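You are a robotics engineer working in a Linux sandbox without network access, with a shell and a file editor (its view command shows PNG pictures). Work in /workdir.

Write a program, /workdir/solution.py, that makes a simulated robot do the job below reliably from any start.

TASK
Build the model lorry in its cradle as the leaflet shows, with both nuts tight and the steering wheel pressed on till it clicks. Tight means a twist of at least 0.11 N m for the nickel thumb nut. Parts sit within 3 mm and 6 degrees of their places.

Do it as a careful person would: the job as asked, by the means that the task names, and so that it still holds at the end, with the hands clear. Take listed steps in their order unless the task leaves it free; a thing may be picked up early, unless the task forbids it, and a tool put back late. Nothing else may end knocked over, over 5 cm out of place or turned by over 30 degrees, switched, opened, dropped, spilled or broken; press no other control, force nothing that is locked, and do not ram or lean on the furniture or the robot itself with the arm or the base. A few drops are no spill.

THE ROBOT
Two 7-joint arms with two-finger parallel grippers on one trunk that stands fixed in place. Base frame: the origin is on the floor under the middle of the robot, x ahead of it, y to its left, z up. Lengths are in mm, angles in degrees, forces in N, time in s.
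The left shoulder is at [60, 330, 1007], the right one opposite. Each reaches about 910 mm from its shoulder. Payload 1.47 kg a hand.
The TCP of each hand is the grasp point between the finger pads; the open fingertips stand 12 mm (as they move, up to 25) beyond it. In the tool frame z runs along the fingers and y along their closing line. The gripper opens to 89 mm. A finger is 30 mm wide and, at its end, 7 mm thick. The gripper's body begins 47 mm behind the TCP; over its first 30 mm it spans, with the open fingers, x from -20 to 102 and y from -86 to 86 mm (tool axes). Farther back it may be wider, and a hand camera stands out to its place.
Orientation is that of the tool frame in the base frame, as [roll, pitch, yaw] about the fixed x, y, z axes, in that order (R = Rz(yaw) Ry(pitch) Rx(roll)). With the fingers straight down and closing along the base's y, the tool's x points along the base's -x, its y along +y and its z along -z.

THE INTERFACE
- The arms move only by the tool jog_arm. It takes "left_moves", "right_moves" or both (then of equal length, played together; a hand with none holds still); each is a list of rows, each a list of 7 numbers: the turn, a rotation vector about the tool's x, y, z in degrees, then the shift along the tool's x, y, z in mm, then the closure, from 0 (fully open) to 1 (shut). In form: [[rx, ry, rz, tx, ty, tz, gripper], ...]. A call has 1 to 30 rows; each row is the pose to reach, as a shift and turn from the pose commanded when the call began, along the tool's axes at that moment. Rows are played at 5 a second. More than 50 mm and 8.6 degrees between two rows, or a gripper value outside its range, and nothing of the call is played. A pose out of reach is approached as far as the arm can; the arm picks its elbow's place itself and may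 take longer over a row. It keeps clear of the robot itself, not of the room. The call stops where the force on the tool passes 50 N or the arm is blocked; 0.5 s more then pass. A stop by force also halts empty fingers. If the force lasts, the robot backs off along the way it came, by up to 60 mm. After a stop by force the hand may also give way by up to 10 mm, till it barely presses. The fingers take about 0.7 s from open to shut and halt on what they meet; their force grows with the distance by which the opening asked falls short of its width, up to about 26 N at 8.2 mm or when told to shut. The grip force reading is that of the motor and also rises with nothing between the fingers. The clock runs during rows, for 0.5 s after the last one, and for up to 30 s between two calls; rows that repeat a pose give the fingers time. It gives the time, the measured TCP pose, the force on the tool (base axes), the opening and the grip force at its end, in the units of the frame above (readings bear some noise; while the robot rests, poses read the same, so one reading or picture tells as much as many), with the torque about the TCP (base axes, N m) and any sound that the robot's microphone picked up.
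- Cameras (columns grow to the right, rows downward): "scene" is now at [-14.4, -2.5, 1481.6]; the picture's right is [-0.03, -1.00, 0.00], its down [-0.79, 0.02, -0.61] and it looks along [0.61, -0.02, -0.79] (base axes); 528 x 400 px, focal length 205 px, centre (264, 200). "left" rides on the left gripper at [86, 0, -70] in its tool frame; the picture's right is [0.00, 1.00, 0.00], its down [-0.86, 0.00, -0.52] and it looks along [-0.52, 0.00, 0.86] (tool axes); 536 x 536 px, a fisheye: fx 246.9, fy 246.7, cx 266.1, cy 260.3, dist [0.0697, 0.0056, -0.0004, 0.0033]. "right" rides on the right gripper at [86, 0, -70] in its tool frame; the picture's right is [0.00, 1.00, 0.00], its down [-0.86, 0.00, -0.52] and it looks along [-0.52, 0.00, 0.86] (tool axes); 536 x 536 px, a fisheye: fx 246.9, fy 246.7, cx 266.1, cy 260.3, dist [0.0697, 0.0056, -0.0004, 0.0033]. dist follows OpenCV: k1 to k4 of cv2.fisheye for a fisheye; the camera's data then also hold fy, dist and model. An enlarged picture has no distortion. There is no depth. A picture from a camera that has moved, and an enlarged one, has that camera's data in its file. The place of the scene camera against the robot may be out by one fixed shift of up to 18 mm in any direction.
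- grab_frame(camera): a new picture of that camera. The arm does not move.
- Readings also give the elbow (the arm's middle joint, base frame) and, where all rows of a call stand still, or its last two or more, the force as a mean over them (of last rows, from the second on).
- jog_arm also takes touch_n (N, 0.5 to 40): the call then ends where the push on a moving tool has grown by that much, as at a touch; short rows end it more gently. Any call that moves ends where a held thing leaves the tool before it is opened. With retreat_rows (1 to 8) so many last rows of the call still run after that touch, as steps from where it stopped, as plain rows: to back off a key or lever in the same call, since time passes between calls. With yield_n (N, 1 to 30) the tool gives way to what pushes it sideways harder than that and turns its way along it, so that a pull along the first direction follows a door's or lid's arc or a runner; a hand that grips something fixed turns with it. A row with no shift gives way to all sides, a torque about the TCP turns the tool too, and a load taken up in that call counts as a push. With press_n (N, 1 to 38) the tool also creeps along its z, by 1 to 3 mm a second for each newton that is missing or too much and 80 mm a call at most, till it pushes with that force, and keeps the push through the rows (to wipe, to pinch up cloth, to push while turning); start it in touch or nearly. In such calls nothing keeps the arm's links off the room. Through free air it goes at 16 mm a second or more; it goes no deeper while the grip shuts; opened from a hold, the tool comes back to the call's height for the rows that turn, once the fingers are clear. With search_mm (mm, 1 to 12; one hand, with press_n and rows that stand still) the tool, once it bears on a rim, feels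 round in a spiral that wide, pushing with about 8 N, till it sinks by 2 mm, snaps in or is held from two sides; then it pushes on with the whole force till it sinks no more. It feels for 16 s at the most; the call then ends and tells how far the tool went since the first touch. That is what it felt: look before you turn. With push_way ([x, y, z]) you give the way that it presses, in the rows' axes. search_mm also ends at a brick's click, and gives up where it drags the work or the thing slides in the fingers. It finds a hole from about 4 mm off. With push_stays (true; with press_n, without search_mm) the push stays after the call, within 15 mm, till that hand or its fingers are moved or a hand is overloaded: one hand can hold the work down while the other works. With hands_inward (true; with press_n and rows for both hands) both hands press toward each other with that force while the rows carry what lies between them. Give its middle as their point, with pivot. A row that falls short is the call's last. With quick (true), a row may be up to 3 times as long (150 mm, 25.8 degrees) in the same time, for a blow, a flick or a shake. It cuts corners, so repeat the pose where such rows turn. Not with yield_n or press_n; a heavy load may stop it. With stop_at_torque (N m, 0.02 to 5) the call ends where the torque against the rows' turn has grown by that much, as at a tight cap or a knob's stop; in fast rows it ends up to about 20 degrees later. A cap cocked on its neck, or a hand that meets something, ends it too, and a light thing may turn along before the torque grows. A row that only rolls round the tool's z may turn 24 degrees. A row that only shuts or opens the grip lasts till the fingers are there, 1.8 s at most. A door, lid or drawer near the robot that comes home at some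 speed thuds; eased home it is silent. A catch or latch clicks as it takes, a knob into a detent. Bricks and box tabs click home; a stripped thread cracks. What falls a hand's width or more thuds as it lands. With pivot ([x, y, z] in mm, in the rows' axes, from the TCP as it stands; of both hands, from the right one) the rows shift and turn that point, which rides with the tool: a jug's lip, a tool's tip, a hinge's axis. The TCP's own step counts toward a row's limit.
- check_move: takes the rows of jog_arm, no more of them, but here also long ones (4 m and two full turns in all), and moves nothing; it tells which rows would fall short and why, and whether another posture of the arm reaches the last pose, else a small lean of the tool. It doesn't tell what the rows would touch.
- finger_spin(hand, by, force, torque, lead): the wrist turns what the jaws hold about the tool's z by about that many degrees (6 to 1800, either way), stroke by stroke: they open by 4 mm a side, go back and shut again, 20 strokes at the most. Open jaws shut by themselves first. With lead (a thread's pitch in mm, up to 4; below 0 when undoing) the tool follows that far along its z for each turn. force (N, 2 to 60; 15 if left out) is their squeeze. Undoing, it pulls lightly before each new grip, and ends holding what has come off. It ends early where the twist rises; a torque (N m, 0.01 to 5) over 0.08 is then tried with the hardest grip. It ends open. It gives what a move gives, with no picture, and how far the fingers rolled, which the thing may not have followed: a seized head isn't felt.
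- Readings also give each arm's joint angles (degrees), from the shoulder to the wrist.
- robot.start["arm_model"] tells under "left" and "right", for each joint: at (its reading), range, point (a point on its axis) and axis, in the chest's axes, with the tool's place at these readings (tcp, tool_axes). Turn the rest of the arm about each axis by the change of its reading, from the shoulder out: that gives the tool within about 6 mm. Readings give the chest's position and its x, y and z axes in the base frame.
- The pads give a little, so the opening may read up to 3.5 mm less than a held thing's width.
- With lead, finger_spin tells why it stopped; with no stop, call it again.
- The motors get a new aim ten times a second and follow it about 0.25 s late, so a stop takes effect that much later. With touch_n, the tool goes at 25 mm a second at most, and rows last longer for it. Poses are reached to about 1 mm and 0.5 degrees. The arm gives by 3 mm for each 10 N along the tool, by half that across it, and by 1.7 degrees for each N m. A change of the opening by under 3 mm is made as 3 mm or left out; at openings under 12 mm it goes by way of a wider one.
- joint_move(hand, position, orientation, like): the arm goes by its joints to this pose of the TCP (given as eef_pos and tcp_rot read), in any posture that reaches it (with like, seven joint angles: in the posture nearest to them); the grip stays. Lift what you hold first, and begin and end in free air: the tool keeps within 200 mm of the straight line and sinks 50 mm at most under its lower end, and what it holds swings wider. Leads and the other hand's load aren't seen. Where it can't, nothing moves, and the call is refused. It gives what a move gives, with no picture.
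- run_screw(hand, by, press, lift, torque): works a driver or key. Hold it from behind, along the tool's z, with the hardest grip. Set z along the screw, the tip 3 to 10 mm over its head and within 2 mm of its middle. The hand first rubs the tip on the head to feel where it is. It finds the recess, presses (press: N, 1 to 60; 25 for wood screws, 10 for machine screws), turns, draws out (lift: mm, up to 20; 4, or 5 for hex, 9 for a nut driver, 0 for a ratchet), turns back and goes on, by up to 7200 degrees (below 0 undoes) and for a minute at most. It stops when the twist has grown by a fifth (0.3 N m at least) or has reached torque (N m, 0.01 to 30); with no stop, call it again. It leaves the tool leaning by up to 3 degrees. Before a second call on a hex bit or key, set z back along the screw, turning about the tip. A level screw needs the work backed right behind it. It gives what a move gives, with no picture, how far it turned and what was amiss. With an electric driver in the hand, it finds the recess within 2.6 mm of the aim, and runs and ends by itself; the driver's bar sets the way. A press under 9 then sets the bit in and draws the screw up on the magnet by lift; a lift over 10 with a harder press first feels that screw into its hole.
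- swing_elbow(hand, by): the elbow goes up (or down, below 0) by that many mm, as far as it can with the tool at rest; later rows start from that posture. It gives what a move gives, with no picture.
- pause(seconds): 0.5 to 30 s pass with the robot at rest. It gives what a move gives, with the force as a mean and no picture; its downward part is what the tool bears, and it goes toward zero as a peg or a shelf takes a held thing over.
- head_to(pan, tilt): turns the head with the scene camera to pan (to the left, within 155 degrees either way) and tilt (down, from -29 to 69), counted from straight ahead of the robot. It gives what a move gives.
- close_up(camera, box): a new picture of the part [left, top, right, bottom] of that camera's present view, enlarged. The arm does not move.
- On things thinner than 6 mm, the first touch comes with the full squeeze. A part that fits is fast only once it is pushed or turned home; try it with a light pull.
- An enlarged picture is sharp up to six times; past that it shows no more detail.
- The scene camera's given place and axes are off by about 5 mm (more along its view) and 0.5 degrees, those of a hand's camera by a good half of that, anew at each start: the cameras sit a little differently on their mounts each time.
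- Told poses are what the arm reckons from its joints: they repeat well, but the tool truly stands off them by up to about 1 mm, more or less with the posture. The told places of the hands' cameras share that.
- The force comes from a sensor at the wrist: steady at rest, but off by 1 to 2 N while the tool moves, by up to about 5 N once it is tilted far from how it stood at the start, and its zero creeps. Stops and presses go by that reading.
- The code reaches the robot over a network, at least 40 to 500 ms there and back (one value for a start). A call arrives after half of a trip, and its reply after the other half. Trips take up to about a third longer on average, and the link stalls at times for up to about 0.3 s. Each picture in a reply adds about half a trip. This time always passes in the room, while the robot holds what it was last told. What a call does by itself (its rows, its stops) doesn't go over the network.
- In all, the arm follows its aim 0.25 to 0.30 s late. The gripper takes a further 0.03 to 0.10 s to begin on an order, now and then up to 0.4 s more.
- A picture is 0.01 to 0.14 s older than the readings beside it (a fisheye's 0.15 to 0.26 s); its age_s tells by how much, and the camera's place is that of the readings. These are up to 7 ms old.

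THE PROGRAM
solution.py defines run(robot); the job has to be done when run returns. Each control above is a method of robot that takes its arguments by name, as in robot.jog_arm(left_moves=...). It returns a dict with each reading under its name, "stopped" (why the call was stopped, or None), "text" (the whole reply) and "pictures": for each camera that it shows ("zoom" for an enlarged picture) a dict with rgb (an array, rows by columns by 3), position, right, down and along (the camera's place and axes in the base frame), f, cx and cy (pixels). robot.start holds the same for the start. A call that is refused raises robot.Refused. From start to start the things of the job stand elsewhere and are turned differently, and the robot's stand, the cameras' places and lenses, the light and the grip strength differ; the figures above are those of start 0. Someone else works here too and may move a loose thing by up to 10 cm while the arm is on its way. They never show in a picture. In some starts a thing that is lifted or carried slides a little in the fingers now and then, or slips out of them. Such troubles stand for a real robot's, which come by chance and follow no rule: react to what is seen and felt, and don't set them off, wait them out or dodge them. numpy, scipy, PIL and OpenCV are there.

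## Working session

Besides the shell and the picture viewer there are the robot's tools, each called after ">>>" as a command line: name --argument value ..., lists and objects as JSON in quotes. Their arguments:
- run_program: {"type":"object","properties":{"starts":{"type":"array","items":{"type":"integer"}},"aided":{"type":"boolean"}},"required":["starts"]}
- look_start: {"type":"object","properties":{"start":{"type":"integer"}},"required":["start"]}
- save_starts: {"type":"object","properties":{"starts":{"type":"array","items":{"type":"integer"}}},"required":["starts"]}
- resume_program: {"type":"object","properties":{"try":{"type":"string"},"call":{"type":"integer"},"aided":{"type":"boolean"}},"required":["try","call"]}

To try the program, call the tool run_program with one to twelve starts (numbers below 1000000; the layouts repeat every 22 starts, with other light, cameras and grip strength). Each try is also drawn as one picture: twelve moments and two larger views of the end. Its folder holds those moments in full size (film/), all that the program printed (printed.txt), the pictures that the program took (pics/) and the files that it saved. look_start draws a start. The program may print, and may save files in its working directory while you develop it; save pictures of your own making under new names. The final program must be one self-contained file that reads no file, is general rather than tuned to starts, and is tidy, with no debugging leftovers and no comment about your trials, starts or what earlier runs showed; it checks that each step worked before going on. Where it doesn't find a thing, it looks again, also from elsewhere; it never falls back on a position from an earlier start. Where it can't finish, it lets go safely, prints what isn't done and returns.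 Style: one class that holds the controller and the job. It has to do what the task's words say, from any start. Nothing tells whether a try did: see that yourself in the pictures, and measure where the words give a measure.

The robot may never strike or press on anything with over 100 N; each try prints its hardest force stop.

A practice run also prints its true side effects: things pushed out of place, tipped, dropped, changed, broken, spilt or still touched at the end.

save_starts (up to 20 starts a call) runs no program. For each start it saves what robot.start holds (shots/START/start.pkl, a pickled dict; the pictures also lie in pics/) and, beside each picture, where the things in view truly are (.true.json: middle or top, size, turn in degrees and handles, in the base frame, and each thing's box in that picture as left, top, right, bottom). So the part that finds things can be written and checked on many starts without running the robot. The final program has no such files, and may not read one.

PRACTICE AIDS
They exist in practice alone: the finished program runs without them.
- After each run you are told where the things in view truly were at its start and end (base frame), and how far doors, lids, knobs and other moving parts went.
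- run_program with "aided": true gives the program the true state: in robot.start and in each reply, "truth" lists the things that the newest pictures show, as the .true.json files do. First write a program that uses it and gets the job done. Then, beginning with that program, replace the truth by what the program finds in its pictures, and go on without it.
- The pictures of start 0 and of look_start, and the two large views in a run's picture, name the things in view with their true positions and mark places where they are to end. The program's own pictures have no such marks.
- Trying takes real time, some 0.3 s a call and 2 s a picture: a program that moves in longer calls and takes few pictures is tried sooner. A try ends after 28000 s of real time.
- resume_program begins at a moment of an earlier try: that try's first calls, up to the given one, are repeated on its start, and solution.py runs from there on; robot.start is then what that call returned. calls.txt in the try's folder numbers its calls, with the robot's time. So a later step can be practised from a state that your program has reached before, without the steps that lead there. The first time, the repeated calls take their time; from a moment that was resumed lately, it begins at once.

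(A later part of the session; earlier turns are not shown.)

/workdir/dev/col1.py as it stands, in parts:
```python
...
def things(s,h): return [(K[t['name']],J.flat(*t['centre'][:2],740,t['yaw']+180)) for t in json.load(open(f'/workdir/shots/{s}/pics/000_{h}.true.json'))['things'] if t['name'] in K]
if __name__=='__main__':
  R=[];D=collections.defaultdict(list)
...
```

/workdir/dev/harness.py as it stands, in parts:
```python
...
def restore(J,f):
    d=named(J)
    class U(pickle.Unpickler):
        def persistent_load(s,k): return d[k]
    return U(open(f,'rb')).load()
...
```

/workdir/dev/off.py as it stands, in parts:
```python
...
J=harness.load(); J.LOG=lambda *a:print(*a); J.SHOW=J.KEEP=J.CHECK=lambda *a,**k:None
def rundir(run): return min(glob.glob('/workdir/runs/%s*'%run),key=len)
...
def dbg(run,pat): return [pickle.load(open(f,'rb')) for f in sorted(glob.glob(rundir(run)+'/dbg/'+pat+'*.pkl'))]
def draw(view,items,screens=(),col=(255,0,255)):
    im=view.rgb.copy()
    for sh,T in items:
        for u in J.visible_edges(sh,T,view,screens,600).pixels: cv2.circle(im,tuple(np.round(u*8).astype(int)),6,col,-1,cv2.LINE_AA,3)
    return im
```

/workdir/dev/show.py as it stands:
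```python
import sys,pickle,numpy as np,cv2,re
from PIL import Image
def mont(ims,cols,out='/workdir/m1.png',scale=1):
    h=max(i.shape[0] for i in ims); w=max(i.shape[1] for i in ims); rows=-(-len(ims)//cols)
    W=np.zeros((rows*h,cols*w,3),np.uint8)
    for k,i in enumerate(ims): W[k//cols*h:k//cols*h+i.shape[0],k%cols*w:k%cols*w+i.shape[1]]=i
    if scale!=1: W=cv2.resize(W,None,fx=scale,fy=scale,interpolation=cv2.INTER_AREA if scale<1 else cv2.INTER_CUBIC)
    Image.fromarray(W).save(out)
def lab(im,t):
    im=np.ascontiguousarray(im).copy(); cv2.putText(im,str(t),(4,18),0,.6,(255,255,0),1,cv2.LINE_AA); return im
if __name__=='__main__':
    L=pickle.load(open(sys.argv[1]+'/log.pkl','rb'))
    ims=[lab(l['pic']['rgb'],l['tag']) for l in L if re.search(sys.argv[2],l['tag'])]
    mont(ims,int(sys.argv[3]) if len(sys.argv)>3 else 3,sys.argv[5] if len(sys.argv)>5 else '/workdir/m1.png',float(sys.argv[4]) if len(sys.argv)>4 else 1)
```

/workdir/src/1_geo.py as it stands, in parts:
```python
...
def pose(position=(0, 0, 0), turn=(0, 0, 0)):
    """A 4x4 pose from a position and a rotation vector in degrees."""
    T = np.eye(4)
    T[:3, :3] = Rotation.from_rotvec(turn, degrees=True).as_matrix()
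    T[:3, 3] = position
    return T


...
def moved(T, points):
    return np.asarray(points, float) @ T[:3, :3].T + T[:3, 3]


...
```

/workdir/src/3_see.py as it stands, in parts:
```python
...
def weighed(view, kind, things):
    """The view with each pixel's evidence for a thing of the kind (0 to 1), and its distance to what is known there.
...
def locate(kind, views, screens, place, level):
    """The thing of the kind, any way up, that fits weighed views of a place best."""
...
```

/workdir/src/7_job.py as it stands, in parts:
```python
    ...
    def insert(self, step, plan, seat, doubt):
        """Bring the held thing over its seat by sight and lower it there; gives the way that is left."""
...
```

```bash
cd /workdir && sed -n 271,540p src/7_job.py
```

```text
        sides = sorted(itertools.product(range(-2, 3), repeat=2), key=lambda side: np.linalg.norm(side - offset))
        here, tried, least = (0, 0), [], np.inf
        for _ in range(16):
            left, push = self.descend(hand, goal[2, 3], unloaded)
            if left < least - 0.7:
                least, tried = left, []
            tried.append(here)
            untried = [side for side in sides[:4 if least < 2 else 7] if side not in tried]
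            if left < 0.9 or not untried:
                break
            self.play(hand, [flat(*np.subtract(untried[0], here), 1 + max(push, 0) / 2.5) @ self.tool(hand)] * 2)
            here = untried[0]
            LOG('side', here, round(left, 1))
        return left

    def release(self, hand, clear):
        """Open the jaws a little and draw the hand up."""
        thing, self.held = self.held, None
        thing.pose = self.tool(hand) @ inverse(thing.grip)
        self.set_jaws(hand, min(opening_for(self.width(hand)), FULL_OPENING))
        self.follow(hand, [flat(*clear * way_out(self.tool(hand))) @ self.tool(hand)])

    def set_down(self, hand, place):
        """Put the held thing on the table, by touch. Unless it stands upright then, it has to be found anew."""
        thing = self.held
        self.travel(hand, flat(z=18) @ place @ thing.grip)
        self.descend(hand, (place @ thing.grip)[2, 3] - 12, self.load(hand))
        self.release(hand, 35)
        if tilt_of(thing.pose[:3, 2]) < 3 and abs(thing.pose[2, 3] - self.level) < 3 and thing.kind not in BOARDS:
            thing.pose = flat(*thing.pose[:2, 3], self.level, yaw_of(thing.pose))
        else:
            self.forget(thing)

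    def put_aside(self, hand):
        """Put the held thing down on a free spot, tilted as it is."""
        thing, tool = self.held, self.tool(hand)
        tools = []
        for spot in self.free_spots(thing, tool[:3, 3]):
            turned_ = flat(yaw=self.bearing(hand, spot) - self.bearing(hand, tool[:3, 3])) @ tool
            place = turned_ @ inverse(thing.grip)
            lowest = min(moved(place, thing.kind.shape.corners)[:, 2].min(), lowest_of(turned_, self.bulk(hand, 0)[:-1]))
            tools.append(flat(*spot - np.r_[moved(place, thing.kind.middle)[:2], lowest]) @ turned_)
        tool = min(tools, key=lambda tool: strain_of(self.shoulder[hand], tool) > 9)
        self.set_down(hand, self.within_reach(hand, tool) @ inverse(thing.grip))

    def insert(self, step, plan, seat, doubt):
        """Bring the held thing over its seat by sight and lower it there; gives the way that is left."""
        hand, thing = plan.hand, self.held

        def aim(height):
            return flat(z=height) @ self.seat_pose(step, seat) @ plan.turn @ thing.grip

        def look():
            views.append(self.picture(hand, moved(flat(z=step.entry / 2) @ self.seat_pose(step, seat), thing.kind.middle), 160))
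            if not self.look_in_hand(hand, views[-1], doubt=doubt):
                raise Setback("the %s is not seen in the fingers" % thing.kind.name)
            views[-1].screens.append((thing.kind.shape, thing.pose))
            self.look_at_lorry(step, views)
            LOG('error', (aim(0) - views[-1].tool)[:2, 3], turn_of(aim(0) @ inverse(views[-1].tool)))

        views = []
        back = -45 * flat(yaw=yaw_of(aim(0)))[:3, 0]
        self.travel(hand, self.raised_clear(hand, flat(*back) @ aim(step.entry + 5)))
        look()
        self.travel(hand, aim(step.entry + 5))
        for _ in range(3):
            look()
            self.follow(hand, [aim(step.entry + 3)])
            if np.less(gap_between(aim(step.entry + 4), views[-1].tool), (3.5, 2)).all():
                break
        if abs(aim(0) - self.tool(hand))[:2, 3].max() > 0.6:
            self.follow(hand, [aim(step.entry + 3)])
        LOG('hover', (aim(0) - self.tool(hand))[:2, 3], turn_of(aim(0) @ inverse(self.tool(hand))))
        CHECK(locals())
        left = self.lower(hand, aim(step.rest + 0.3))
        LOG('down', round(left, 1), (self.tool(hand) - aim(0))[:3, 3])
        return left

    def fit_in(self, step, plan, seat):
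        """Get the held thing onto its seat, or at least well into what guides it there."""
        for attempt in range(3):
            left = self.insert(step, plan, seat, attempt > 0)
            if left < 2 or (attempt == 2 and left < min(step.entry - 4, 7)):
                return
            self.follow(plan.hand, [flat(z=step.entry + 5) @ self.tool(plan.hand)])
        raise Setback("the %s does not go onto its seat" % plan.thing.kind.name)

    def place(self, step, plan, seat):
        hand, thing = plan.hand, self.held
        self.fit_in(step, plan, seat)
        clicked = thing.kind is STEERING_WHEEL and self.press_on(hand)
        self.release(hand, step.entry + 15)
        if clicked:
            thing.pose, thing.seat = self.seat_pose(step, seat), seat
        else:
            self.check_seated(step, thing, seat, hand, step.rest)
        if thing.kind is STEERING_WHEEL and not clicked:
            thing.seat = None
            raise Setback("the steering wheel does not click")
        thing.done = thing.kind is not NUT

    def stand_in_holder(self, board):
        """Stand a board in a free slot of the holder, upright or else on its end; tells whether there was a way to."""
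        if not self.of_kind(HOLDER):
            self.look_for(HOLDER)
        holder, length = self.of_kind(HOLDER)[0], board.kind.shape.corners[:, 0].max()
        others = np.vstack([moved(thing.pose, thing.kind.shape.cloud) for thing in self.things if thing is not board and thing is not holder])
        slots = [flat(0, y, 4) for _, y in BOARDS_IN_HOLDER
                 if np.linalg.norm(others - moved(holder.pose, (0, y, 12)), axis=1).min() > 12]
        ways = [np.eye(4), pose((-14, 0, length), 90 * LEFT)]
        standing = abs(board.pose[2, 1]) < 0.2 and self.in_holder(board)
        for way in ways[:2 - standing]:
            step = make_step(board.kind, (HOLDER,), [slot @ way for slot in slots], 8)
            plan = self.plan(board, [self.seat_pose(step, seat) for seat in step.seats])
            if plan is not None:
                plan = self.pick(plan)
                self.fit_in(step, plan, step.seats[plan.goal])
                self.release(plan.hand, 40)
                self.forget(board)
                return True
        return False

    # ------------------------------------------------------------ fastening

    def press_on(self, hand):
        """Press the held steering wheel down; tells whether it clicked."""
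        down = (-UP @ self.tool(hand)[:3, :3]).tolist()
        for force in (20, 27, 34):
            self.play(hand, [self.tool(hand)] * 10, press_n=force, push_way=down)
            LOG('press', force, self.readings.get("heard"))
            if "snap" in self.readings.get("heard", ""):
                return True
        return False

    def roll(self, hand, angle, opening, step=22.0, sink=0, **options):
        """Set the jaws, then turn the hand about its own axis; tells whether it went all the way."""
        self.opening[hand] = opening
        rows = [[0, 0, float(turn), 0, 0, sink * (turn != 0), 1 - opening / FULL_OPENING]
                for turn in np.linspace(0, angle, int(abs(angle) / step) + 2).tolist()]
        return not self.call("jog_arm", **{hand + "_moves": rows}, **options)["stopped"]

    def screw_down(self, step, nut):
        """Run a nut that stands on its stud down stroke by stroke, and turn it on till it resists a test twist."""
        hand = min(HANDS, key=lambda hand: stretch_of(self.shoulder[hand], tool_pose(nut.pose[:3, 3], 0)))
        sense = 1 if hand == "right" else -1

        def aim(height, yaw):
            return tool_pose(self.seat_pose(step, nut.seat)[:3, 3] + (tip_of(20) + height) * UP, yaw)

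        def stroke(angle, height, **options):
            self.roll(hand, -140 - sense * self.readings[hand + "_joint angles"][6], 25)
            self.follow(hand, [aim(floor + height, yaw_of(self.tool(hand)))])
            return self.roll(hand, angle, 0, **options)

        yaw = self.bearing(hand, nut.pose[:3, 3]) + 130
        self.travel(hand, aim(27, yaw), 26)
        self.look_at_lorry(step, [self.picture(hand, nut.pose[:3, 3], 150)])
        self.follow(hand, [aim(22, yaw)])
        if not self.follow(hand, [aim(3, yaw)], step=3, touch_n=3):
            raise Setback("the fingers met something beside a nut")
        self.follow(hand, [aim(-2, yaw)], step=1, touch_n=2)
        floor, tight = (self.tool(hand) - aim(0, yaw))[2, 3], False
        LOG('floor', floor)
        self.follow(hand, [aim(floor + 2, yaw)])
        for _ in range(14):
            if not stroke(280, 2, sink=1, stop_at_torque=0.06):
                stroke(60, 1, step=3, stop_at_torque=FIRM_TWIST)
                tight = not stroke(45, 1, step=3, stop_at_torque=TEST_TWIST)
            if tight or self.width(hand) < 15:
                break
        self.set_jaws(hand, 25)
        self.follow(hand, [flat(z=25) @ self.tool(hand)])
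        self.check_seated(step, nut, nut.seat, hand, 0 if tight else step.rest)
        nut.done = tight

    # ------------------------------------------------------------ the job

    def advance(self, step):
        """Do the next thing that a step of the leaflet needs."""
        kind = step.kind
        for thing in self.of_kind(kind):
            if thing.seat is not None and not thing.done:
                return self.screw_down(step, thing)
        loose = [thing for thing in self.of_kind(kind) if thing.seat is None]
        if self.missing(kind) and (self.last_seen is not None or not loose):
            return self.look_for(HOLDER if kind in BOARDS and self.missing(HOLDER) and self.searches % 3 < 2 else kind)
        seats = [seat for seat in step.seats if not any(seat is thing.seat for thing in self.things)]
        goals = [self.seat_pose(step, seat) for seat in seats]
        strays = [thing for thing in loose if not thing.untouched] or loose
        plans = list(filter(None, (self.plan(thing, goals) for thing in strays)))
        if plans:
            plan = self.pick(min(plans, key=lambda plan: plan.cost))
            return self.place(step, plan, seats[plan.goal])
        if kind in BOARDS and self.stand_in_holder(strays[0]):
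            return None
        plan = self.plan_stopover(strays[0], goals)
        if plan is None:
            self.forget(strays[0])
            raise Setback("no hold suits the " + kind.name)
        plan = self.pick(plan)
        return self.set_down(plan.hand, plan.goals[plan.goal] @ plan.turn)

    def recover(self):
        """After a setback: put down what is still held, and get the hand up."""
        hand = self.busy_hand
        for _ in range(3 * (hand is not None)):
            try:
                self.follow(hand, [self.within_reach(hand, flat(z=30) @ self.tool(hand))])
                if self.held is not None:
                    self.put_aside(hand)
                return
            except Setback as setback:
                print("Setback: %s." % setback)
                LOG('SETBACK', setback)

    def undone(self, step):
        return len(step.seats) - sum(thing.done for thing in self.of_kind(step.kind))

    def persist(self, action, finished, tries):
        """Repeat an action till it is finished, recovering from setbacks."""
        for _ in range(tries):
            if finished():
                return
            CHECK()
            try:
                action()
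            except Setback as setback:
                print("Setback: %s." % setback)
                LOG('SETBACK', setback)
                self.recover()
        if not finished():
            raise Setback("too many setbacks")

    def build(self):
        self.persist(self.survey, lambda: len(self.free_top), 3)
        for step in LEAFLET:
            self.persist(lambda: self.advance(step), lambda: not self.undone(step), 8 * len(step.seats) + 12)

    def withdraw(self):
        """Let go of what is held, and take the hands away."""
        try:
            self.recover()
            if self.busy_hand is not None:
                self.park(self.busy_hand)
        except Setback as setback:
            print("The hands could not be cleared: %s." % setback)

    def run(self):
        try:
            self.build()
        except Setback as setback:
            print("Giving up: %s." % setback)
        self.withdraw()
        left = ["%d x %s" % (self.undone(step), step.kind.name) for step in LEAFLET if self.undone(step)]
        print("Not done: %s." % ", ".join(left) if left else "The lorry is built.")
        LOG('FINISHED', left)


def run(robot):
    LorryBuilder(robot).run()
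```

```bash
cd /workdir && cat dev/off.py dev/harness.py dev/wrap.sh dev/then.sh dev/ed.py dev/build.py; ls dev; ls runs | tail -15; du -sh runs; df -h . | tail -1
```

```text
import sys,pickle,glob,types,time,cv2; sys.path.insert(0,'/workdir/dev')
import harness,numpy as np
from show import mont,lab
J=harness.load(); J.LOG=lambda *a:print(*a); J.SHOW=J.KEEP=J.CHECK=lambda *a,**k:None
def rundir(run): return min(glob.glob('/workdir/runs/%s*'%run),key=len)
def state(run,call):
    st,extra=harness.restore(J,rundir(run)+'/state_%03d.pkl'%call)
    b=J.LorryBuilder.__new__(J.LorryBuilder); vars(b).update(st); harness.upgrade(J,b); return b,types.SimpleNamespace(**extra)
def dbg(run,pat): return [pickle.load(open(f,'rb')) for f in sorted(glob.glob(rundir(run)+'/dbg/'+pat+'*.pkl'))]
def draw(view,items,screens=(),col=(255,0,255)):
    im=view.rgb.copy()
    for sh,T in items:
        for u in J.visible_edges(sh,T,view,screens,600).pixels: cv2.circle(im,tuple(np.round(u*8).astype(int)),6,col,-1,cv2.LINE_AA,3)
    return im
import os,sys,glob,types,time,pickle,numpy as np
sys.path.insert(0,'/workdir/dev')
np.set_printoptions(suppress=True,linewidth=250,precision=2)
def load():
    src=''.join(open(f).read() for f in sorted(glob.glob('/workdir/src/*.py')))
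    m=types.ModuleType('job'); import linecache; linecache.cache['job.py']=(len(src),None,src.splitlines(True),'job.py')
    exec(compile(src,'job.py','exec'),m.__dict__); return m
class Spy:
    b=None
    def __init__(s,r):
        s.r=r; s.start=r.start; s.Refused=r.Refused; s.out=open('log.txt','w',buffering=1); s.n=0; s.t0=time.time()
    def truth(s): return getattr(s,'__dict__').get('last',{}).get('truth')
    def log(s,*a): print(*a,file=s.out)
    def __getattr__(s,name):
        def f(**k):
            t=time.time(); s.n+=1
            try: r=getattr(s.r,name)(**k)
            except Exception as e: s.log(s.n,name,'REFUSED',e); raise
            h=k.get('hand') or k.get('camera') or ('left' if 'left_moves' in k else 'right' if 'right_moves' in k else getattr(s,'h','right')); s.h=h; s.last=r
            opt={a:b for a,b in k.items() if 'moves' not in a and a not in('hand','camera','position','orientation','like')}
            if h+'_eef_pos' in r:
                extra={a:b for a,b in r.items() if not a.startswith(('left_','right_','chest','head','stopped in')) and 'joints allow' not in a and a not in('t','text','stopped','pictures','truth')}
                s.log(s.n,'%.0f/%.0f'%(time.time()-s.t0,r['t']),name[:5],h[0],len(k.get(h+'_moves',[])),opt or '',r[h+'_eef_pos'],r[h+'_tcp_rot'],'w',r[h+'_gripper_width'],'F',r[h+'_force'],np.round(r[h+'_joint angles']).astype(int).tolist(),(r['stopped'] or '')[:70],extra or '')
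            if getattr(s,'b',None) is not None and s.b.held is not None and r.get('pictures') and r.get('truth'):
                Ti=np.linalg.inv(s.b.tool(h)); c=[(Ti@np.r_[t['centre'],1],t) for t in r['truth'] if s.b.held.kind.name in t['name'] and 'centre' in t]
                if c: p,t=min(c,key=lambda x:np.linalg.norm(x[0])); s.log('   truth in hand',p[:3],'tilt',t.get('tilt'))
            elif name=='check_move': s.log(s.n,'check',r['text'][:200])
            if 'left the tool' in (r.get('stopped') or '') and os.path.exists('/workdir/dev/ABORT'): print('SLIP',s.b.held and s.b.held.kind.name,s.n); s.r.pause(seconds=1); raise RuntimeError('slip')
            return r
        return f
def hooks(J,spy):
    import cv2,os
    J.LOG=spy.log; os.makedirs('dbg',exist_ok=True)
    def SHOW(tag,view,items,*info,screens=()):
        ims=[]
        for v in view if isinstance(view,list) else [view]:
            im=v.rgb.copy()
            for sh,T in items:
                for u in J.visible_edges(sh,T,v,screens,500).pixels: cv2.circle(im,tuple(np.round(u*8).astype(int)),6,(255,0,255),-1,cv2.LINE_AA,3)
            ims.append(cv2.resize(im,(536,536)))
        im=np.hstack(ims)
        cv2.putText(im,f'{spy.n} {tag}',(4,18),0,.6,(255,255,0),1,cv2.LINE_AA)
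        cv2.imwrite(f'dbg/{spy.n:03d}_{tag.replace(" ","_")}.jpg',im[...,::-1]); spy.log('  ',tag,*[np.round(x,2).tolist() if tag[:6]=='search' else np.round(x,2) for x in info])
        if tag[:5] not in('lorry','locat'): pickle.dump((slim(view),[T for _,T in items]),open(f'dbg/{spy.n:03d}_{tag.replace(" ","_")}.pkl','wb'))
    J.SHOW=SHOW
    def KEEP(name,x):
        if name=='locate': save(J,(x[0],[slim(v) for v in x[1]],*x[2:],spy.truth()),'dbg/%03d_case.pkl'%spy.n)
        else: pickle.dump(x,open(name+'.pkl','wb'))
    J.KEEP=KEEP
def slim(v): return types.SimpleNamespace(**{**{k:x for k,x in vars(v).items() if k not in('evidence','depth')},'mask':None})
def named(J):
    d={k:v for k,v in vars(J).items() if k.isupper() and isinstance(v,types.SimpleNamespace)}
    for i,st in enumerate(J.LEAFLET):
        d['step%d'%i]=st
        for j,x in enumerate(st.seats): d['seat%d_%d'%(i,j)]=x
    return d
def save(J,obj,f):
    ids={id(v):k for k,v in named(J).items()}
    class P(pickle.Pickler):
        def persistent_id(s,o): return ids.get(id(o))
    P(open(f,'wb')).dump(obj)
def restore(J,f):
    d=named(J)
    class U(pickle.Unpickler):
        def persistent_load(s,k): return d[k]
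    return U(open(f,'rb')).load()
def upgrade(J,b):
    for k,v in dict(failed_holds=[],searches=0).items(): vars(b).setdefault(k,v)
    for v in b.lens.values():
        if 'tone' not in vars(v): v.tone=J.tone_of(v.rgb); v.mask=None
    for t in b.things: vars(t).setdefault('untouched',True)
def inject(J,b,spy,p,seed):
    """dev: open the jaws at a random moment of a carry"""
    rng=np.random.default_rng(seed); play=b.play; st={}
    def wrapped(hand,poses,opening=None,**opt):
        if b.held is None: st.clear()
        elif not opt:
            if 'left' not in st: st['left']=int(rng.choice([rng.integers(1,4),rng.integers(3,26)],p=[.3,.7])) if rng.random()<p(b.held) else 10**6
            if st['left']<len(poses):
                play(hand,poses[:st['left']]+poses[st['left']-1:st['left']] or poses[:1],opening); th=b.held; b.held=None
                w=b.width(hand); play(hand,[b.tool(hand)]*2,min(w+6,89)); play(hand,[b.tool(hand)]*2,0)
                spy.log('INJECT',th.kind.name,'height',J.moved(b.tool(hand)@J.inverse(th.grip),th.kind.shape.corners)[:,2].min().round()-740,'w',b.width(hand)); b.held=th; st['left']=10**6
                if b.width(hand)<w-1 or b.width(hand)<0.5: b.lose(hand)
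            st['left']-=len(poses)
        return play(hand,poses,opening,**opt)
    b.play=wrapped
def main(robot,run=None,call=0,then=None,drop=0):
    import traceback
    J=load(); spy=Spy(robot); hooks(J,spy); extra=None
    if run:
        st,extra=restore(J,min(glob.glob('/workdir/runs/%s*/state_%03d.pkl'%(run,call)),key=len))
        b=J.LorryBuilder.__new__(J.LorryBuilder); vars(b).update(st); b.robot=spy; spy.n=call
        upgrade(J,b)
    else: b=J.LorryBuilder(spy)
    def CHECK(loc={}):
        save(J,({k:v for k,v in vars(b).items() if k!='robot' and not callable(v)},{k:v for k,v in loc.items() if k in('step','plan','seat')}),'state_%03d.pkl'%spy.n)
    J.CHECK=CHECK; spy.b=b
    class Fresh:
        def __contains__(s,i): return not any(i==id(t) for t in located)
    located=[]; fresh=Fresh(); loc=J.locate
    J.locate=lambda *a: (located.append(loc(*a)),located[-1])[1]
    if drop: inject(J,b,spy,lambda th:drop if th.score!=th.score or id(th) in fresh else drop/5,int(time.time()))
    try: then(J,b,types.SimpleNamespace(**extra)) if then else b.run()
    except Exception as e: spy.log(traceback.format_exc()); print('EXC',repr(e)[:200])
#!/bin/bash
# usage: [DROP=p] wrap.sh [RUN CALL]
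if [ -n "$1" ]; then A=",'$1',$2"; fi
printf "import sys; sys.path.insert(0,'/workdir/dev')\nimport harness\ndef run(robot): harness.main(robot$A,drop=${DROP:-0})\n" > /workdir/solution.py
#!/bin/bash
# usage: then.sh MODULE RUN CALL
printf "import sys; sys.path.insert(0,'/workdir/dev')\nimport harness,$1\ndef run(robot): harness.main(robot,'$2',$3,$1.then)\n" > /workdir/solution.py
def sub(f,a,b,n=1):
    f='/workdir/src/'+f if '/' not in f else f
    s=open(f).read(); assert s.count(a)>=1,(f,a); open(f,'w').write(s.replace(a,b) if n==0 else s.replace(a,b,n))
def cut(f,start,end,new):
    f='/workdir/src/'+f if '/' not in f else f
    s=open(f).read(); i=s.index(start); j=s.index(end,i) if end else len(s); open(f,'w').write(s[:i]+new+s[j:])
import glob,re,sys,ast
src=''.join(open(f).read() for f in sorted(glob.glob('/workdir/src/*.py')))
src=''.join(l for l in src.splitlines(True) if not re.match(r'\s*(LOG|SHOW|KEEP|CHECK)\(',l))
head='''"""Builds the model lorry in its cradle, in the order of the leaflet.

The hands' cameras survey the table, and solid models of the kit's parts are fitted to the edges in their pictures.
Each part is taken with a hold planned for both ends of its way, looked at in the fingers, brought over its seat by
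sight, lowered by touch and looked at again once it is let go. The nuts are run down and tested with a twist, and the
steering wheel is pressed till it clicks. Lengths are in mm, angles in degrees, poses are 4x4 matrices.
"""
'''
src=head+src; ast.parse(src)
open(sys.argv[1] if len(sys.argv)>1 else '/workdir/solution.py','w').write(src); print(len(src.splitlines()),'lines')
__pycache__
build.py
cal0.py
close.pkl
col0.py
col1.py
cradles.pkl
cradles2.pkl
dbg.py
det0.py
dims.py
dims2.py
e1.py
e2.py
e3.py
ed.py
ev.py
exp1.py
find0.py
geo.py
harness.py
joints.py
lg.py
lib0.py
lib1.py
mdl.py
meas.py
obs0.py
off.py
ortho0.py
plan0.py
show.py
stat0.py
sum.py
survey12.pkl
survey15.pkl
survey17.pkl
survey2.pkl
survey20.pkl
survey5.pkl
survey6.pkl
survey7.pkl
survey9.pkl
t1.py
then.sh
world12.pkl
world15.pkl
world17.pkl
world2.pkl
world20.pkl
world5.pkl
world6.pkl
world7.pkl
wrap.sh
036_start20
036_start5
036_start6
040_start15
040_start4
041_start1
041_start16
041_start2
041_start20
041_start4
041_start7
041_start8
042_start3
043_start3
044_start3
4.2G	runs
/dev/vda        252G  6.1G   76G   8% /
```

```bash
cd /workdir && ls runs/044_start3/dbg | tr '\n' ' '; python3 dev/ev.py 044 | cut -c1-220 | tail -30
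```

```text
068_refit_wheel_set.jpg 068_refit_wheel_set.pkl 076_hand_wheel_set.jpg 076_hand_wheel_set.pkl 076_lorry.jpg 084_search_wheel_set.jpg 084_search_wheel_set.pkl 093_case.pkl 093_locate_wheel_set.jpg 096_refit_wheel_set.jpg 096_refit_wheel_set.pkl 104_hand_wheel_set.jpg 104_hand_wheel_set.pkl 104_lorry.jpg 107_hand_wheel_set.jpg 107_hand_wheel_set.pkl 107_lorry.jpg 112_lorry.jpg 112_placed_wheel_set.jpg 112_placed_wheel_set.pkl 115_refit_wheel_set.jpg 115_refit_wheel_set.pkl 128_search_wheel_set.jpg 128_search_wheel_set.pkl 137_case.pkl 137_locate_wheel_set.jpg 140_refit_wheel_set.jpg 140_refit_wheel_set.pkl 148_hand_wheel_set.jpg 148_hand_wheel_set.pkl 148_lorry.jpg 151_hand_wheel_set.jpg 151_hand_wheel_set.pkl 151_lorry.jpg 157_lorry.jpg 157_placed_wheel_set.jpg 157_placed_wheel_set.pkl 163_refit_wheel_set.jpg 163_refit_wheel_set.pkl 171_hand_wheel_set.jpg 171_hand_wheel_set.pkl 171_lorry.jpg 174_hand_wheel_set.jpg 174_hand_wheel_set.pkl 174_lorry.jpg 181_search_wheel_set.jpg 181_search_wheel_set.pkl 190_case.pkl 190_locate_wheel_set.jpg 199_case.pkl 199_locate_wheel_set.jpg 208_case.pkl 207 ~~~~~~~~~~^^
207 File "job.py", line 1869, in build
207 self.persist(lambda: self.advance(step), lambda: not self.undone(step), 8 * len(step.seats) + 12)
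207 ~~~~~~~~~~~~^^^^^^^^^^^^^^^^^^^^^^^^^^^^^^^^^^^^^^^^^^^^^^^^^^^^^^^^^^^^^^^^^^^^^^^^^^^^^^^^^^^^^
207 File "job.py", line 1858, in persist
207 action()
207 ~~~~~~^^
207 File "job.py", line 1869, in <lambda>
207 self.persist(lambda: self.advance(step), lambda: not self.undone(step), 8 * len(step.seats) + 12)
207 ~~~~~~~~~~~~^^^^^^
207 File "job.py", line 1818, in advance
207 return self.look_for(HOLDER if kind in BOARDS and self.missing(HOLDER) and self.searches % 3 < 2 else kind)
207 ~~~~~~~~~~~~~^^^^^^^^^^^^^^^^^^^^^^^^^^^^^^^^^^^^^^^^^^^^^^^^^^^^^^^^^^^^^^^^^^^^^^^^^^^^^^^^^^^^^^^
207 File "job.py", line 1360, in look_for
207 if self.find_near(kind, lead):
207 ~~~~~~~~~~~~~~^^^^^^^^^^^^
207 File "job.py", line 1333, in find_near
207 thing = locate(kind, views, self.screens(flat(*place)), place, self.level)
207 File "/workdir/dev/harness.py", line 101, in <lambda>
207 J.locate=lambda *a: (located.append(loc(*a)),located[-1][1]
207 ~~~^^^^
207 File "job.py", line 749, in locate
207 match = np.mean[outline_match(view, view.evidence, kind.shape, T, 0)[0] for view in views]
207 ~~~~~~~~~~~~~^^^^^^^^^^^^^^^^^^^^^^^^^^^^^^^^^^^^^^^
207 File "job.py", line 639, in outline_match
207 inside = silhouette(view, shape, T, corner, size[::-1]
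207 File "job.py", line 625, in silhouette
207 mask = np.zeros(view.rgb.shape[:2] if size is None else size, np.uint8)
207 numpy._core._exceptions._ArrayMemoryError: Unable to allocate 465 TiB for an with shape (33107234, 15433107) and data type uint8
207 
```

```bash
cd /workdir && cat > dev/loc1.py <<'E'
import sys; sys.path.insert(0,'/workdir/dev')
from off import *
def case(f):
    kind,views,things,place,level,truth=harness.restore(J,f)
    for v in views: v.mask=None
    return kind,[J.weighed(v,kind,things) for v in views],things,place,level,truth
def screens(things,place): return [(t.kind.shape,t.pose) for t in things if np.linalg.norm(t.pose[:3,3]-place)<180]
if __name__=='__main__':
    f=glob.glob(rundir(sys.argv[1])+'/dbg/%s_case.pkl'%sys.argv[2])[0]
    kind,views,things,place,level,truth=case(f)
    t0=time.time(); th=J.locate(kind,views,screens(things,place),place,level); print(time.time()-t0,th.score,J.moved(th.pose,kind.middle),place,[(t['name'],t.get('centre'),t.get('tilt')) for t in truth or [] if kind.name in t['name']])
    ims=[draw(v,[(kind.shape,th.pose)],screens(things,place)) for v in views]+[np.repeat((v.evidence*255).astype(np.uint8)[...,None],3,2) for v in views]
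    ims=[cv2.resize(i,(440,440)) for i in ims]
    cv2.imwrite('m1.png',np.vstack([np.hstack(ims[:3]),np.hstack(ims[3:])])[...,::-1])
E
python3 dev/loc1.py 044 190
```

```text
3.283233642578125 0.19123644909323967 [ 533.22 -391.8   776.31] [ 413.81 -402.11  758.33] [('wheel set', [532.0, -425.0, 769.0], 138), ('wheel set', [532.0, -287.0, 769.0], 0), ('wheel set', [532.0, -381.0, 769.0], 0)]
```

View /workdir/m1.png

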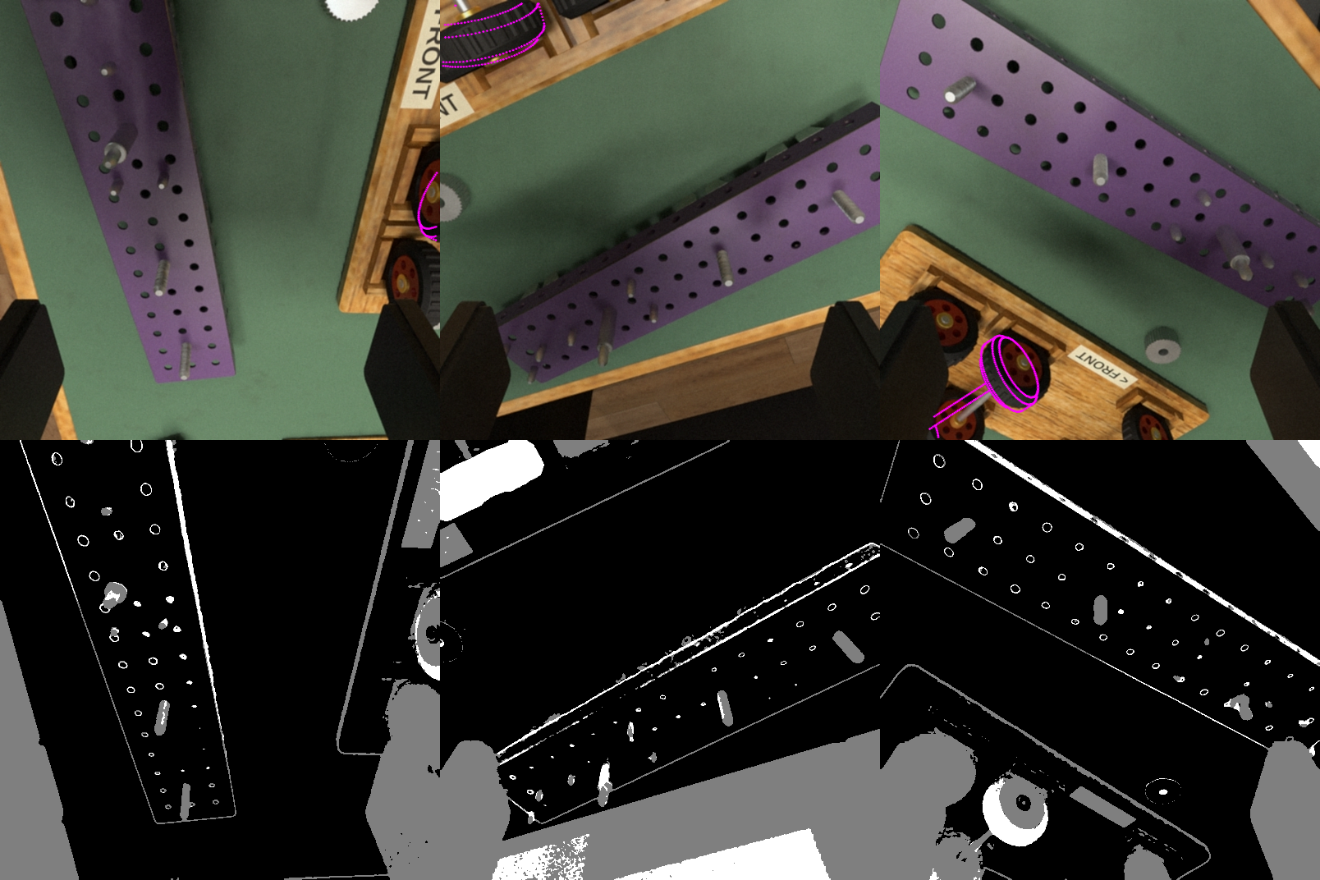

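```bash
cd /workdir && grep -n "search\|locate\|INJECT\|SETBACK" runs/044_start3/log.txt | cut -c1-300; python3 - <<'E'
import sys; sys.path.insert(0,'/workdir/dev')
from off import *
kind,views,things,place,level,truth=harness.restore(J,rundir('044')+'/dbg/190_case.pkl')
v,_=dbg('044','181_search')[0]
v=J.weighed(v,kind,things)
cv2.imwrite('m1.png',np.hstack([v.rgb,np.repeat((v.evidence*255).astype(np.uint8)[...,None],3,2)])[...,::-1])
E
```

```text
27:INJECT wheel set height 22.0 w 0.0
28:SETBACK the wheel set slipped out of the fingers
32:   search wheel set [[565.81, -286.89, 758.59], [415.69, -405.36, 758.59], [498.6, -285.97, 758.59]]
39:   locate wheel set 0.6 [ 531.92 -287.14  768.12] 0.53
89:INJECT wheel set height 59.0 w 0.0
90:SETBACK the wheel set slipped out of the fingers
94:   search wheel set [[461.55, -279.8, 757.92], [401.3, -307.68, 757.92]]
101:   locate wheel set 0.66 [ 431.41 -292.69  758.07] 0.0
167:INJECT wheel set height 20.0 w 0.0
168:SETBACK the wheel set slipped out of the fingers
172:   search wheel set [[413.81, -402.11, 758.33], [565.83, -381.53, 758.33], [498.38, -381.51, 758.33]]
179:   locate wheel set 0.19 [ 533.22 -391.8   776.31] 14.83
186:   locate wheel set 0.11 [ 562.46 -399.6   758.48] 0.0
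210:    return self.look_for(HOLDER if kind in BOARDS and self.missing(HOLDER) and self.searches % 3 < 2 else kind)
216:    thing = locate(kind, views, self.screens(flat(*place)), place, self.level)
218:    J.locate=lambda *a: (located.append(loc(*a)),located[-1])[1]
220:  File "job.py", line 749, in locate
227:numpy._core._exceptions._ArrayMemoryError: Unable to allocate 465. TiB for an array with shape (33107234, 15433107) and data type uint8
```

View /workdir/m1.png

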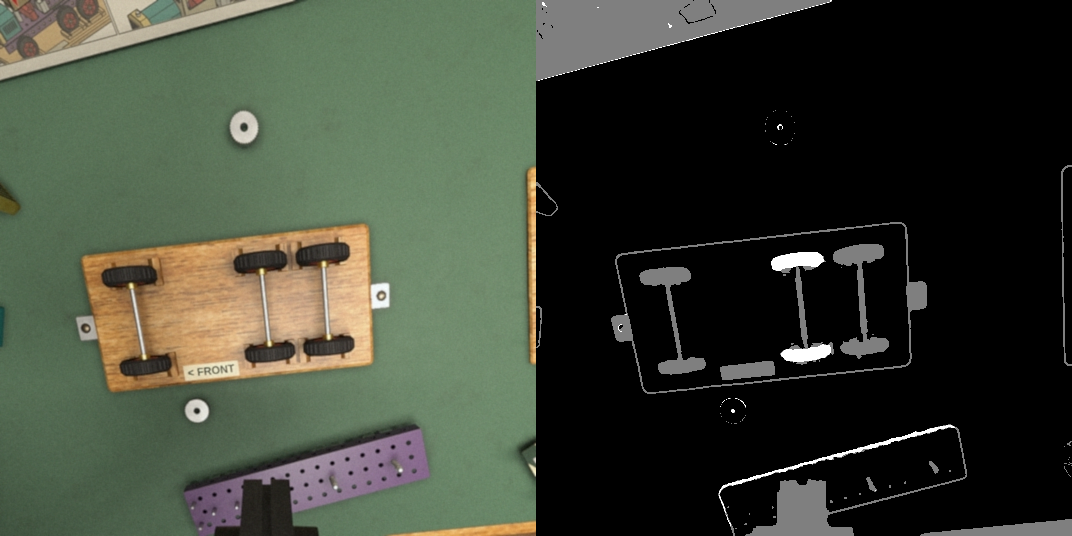

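```bash
cd /workdir && python3 dev/loc1.py 044 199
```

```text
4.446106910705566 0.10958029789580623 [ 562.46 -399.6   758.48] [ 565.83 -381.53  758.33] [('wheel set', [532.0, -425.0, 769.0], 138), ('wheel set', [532.0, -287.0, 769.0], 0), ('wheel set', [532.0, -381.0, 769.0], 0)]
```

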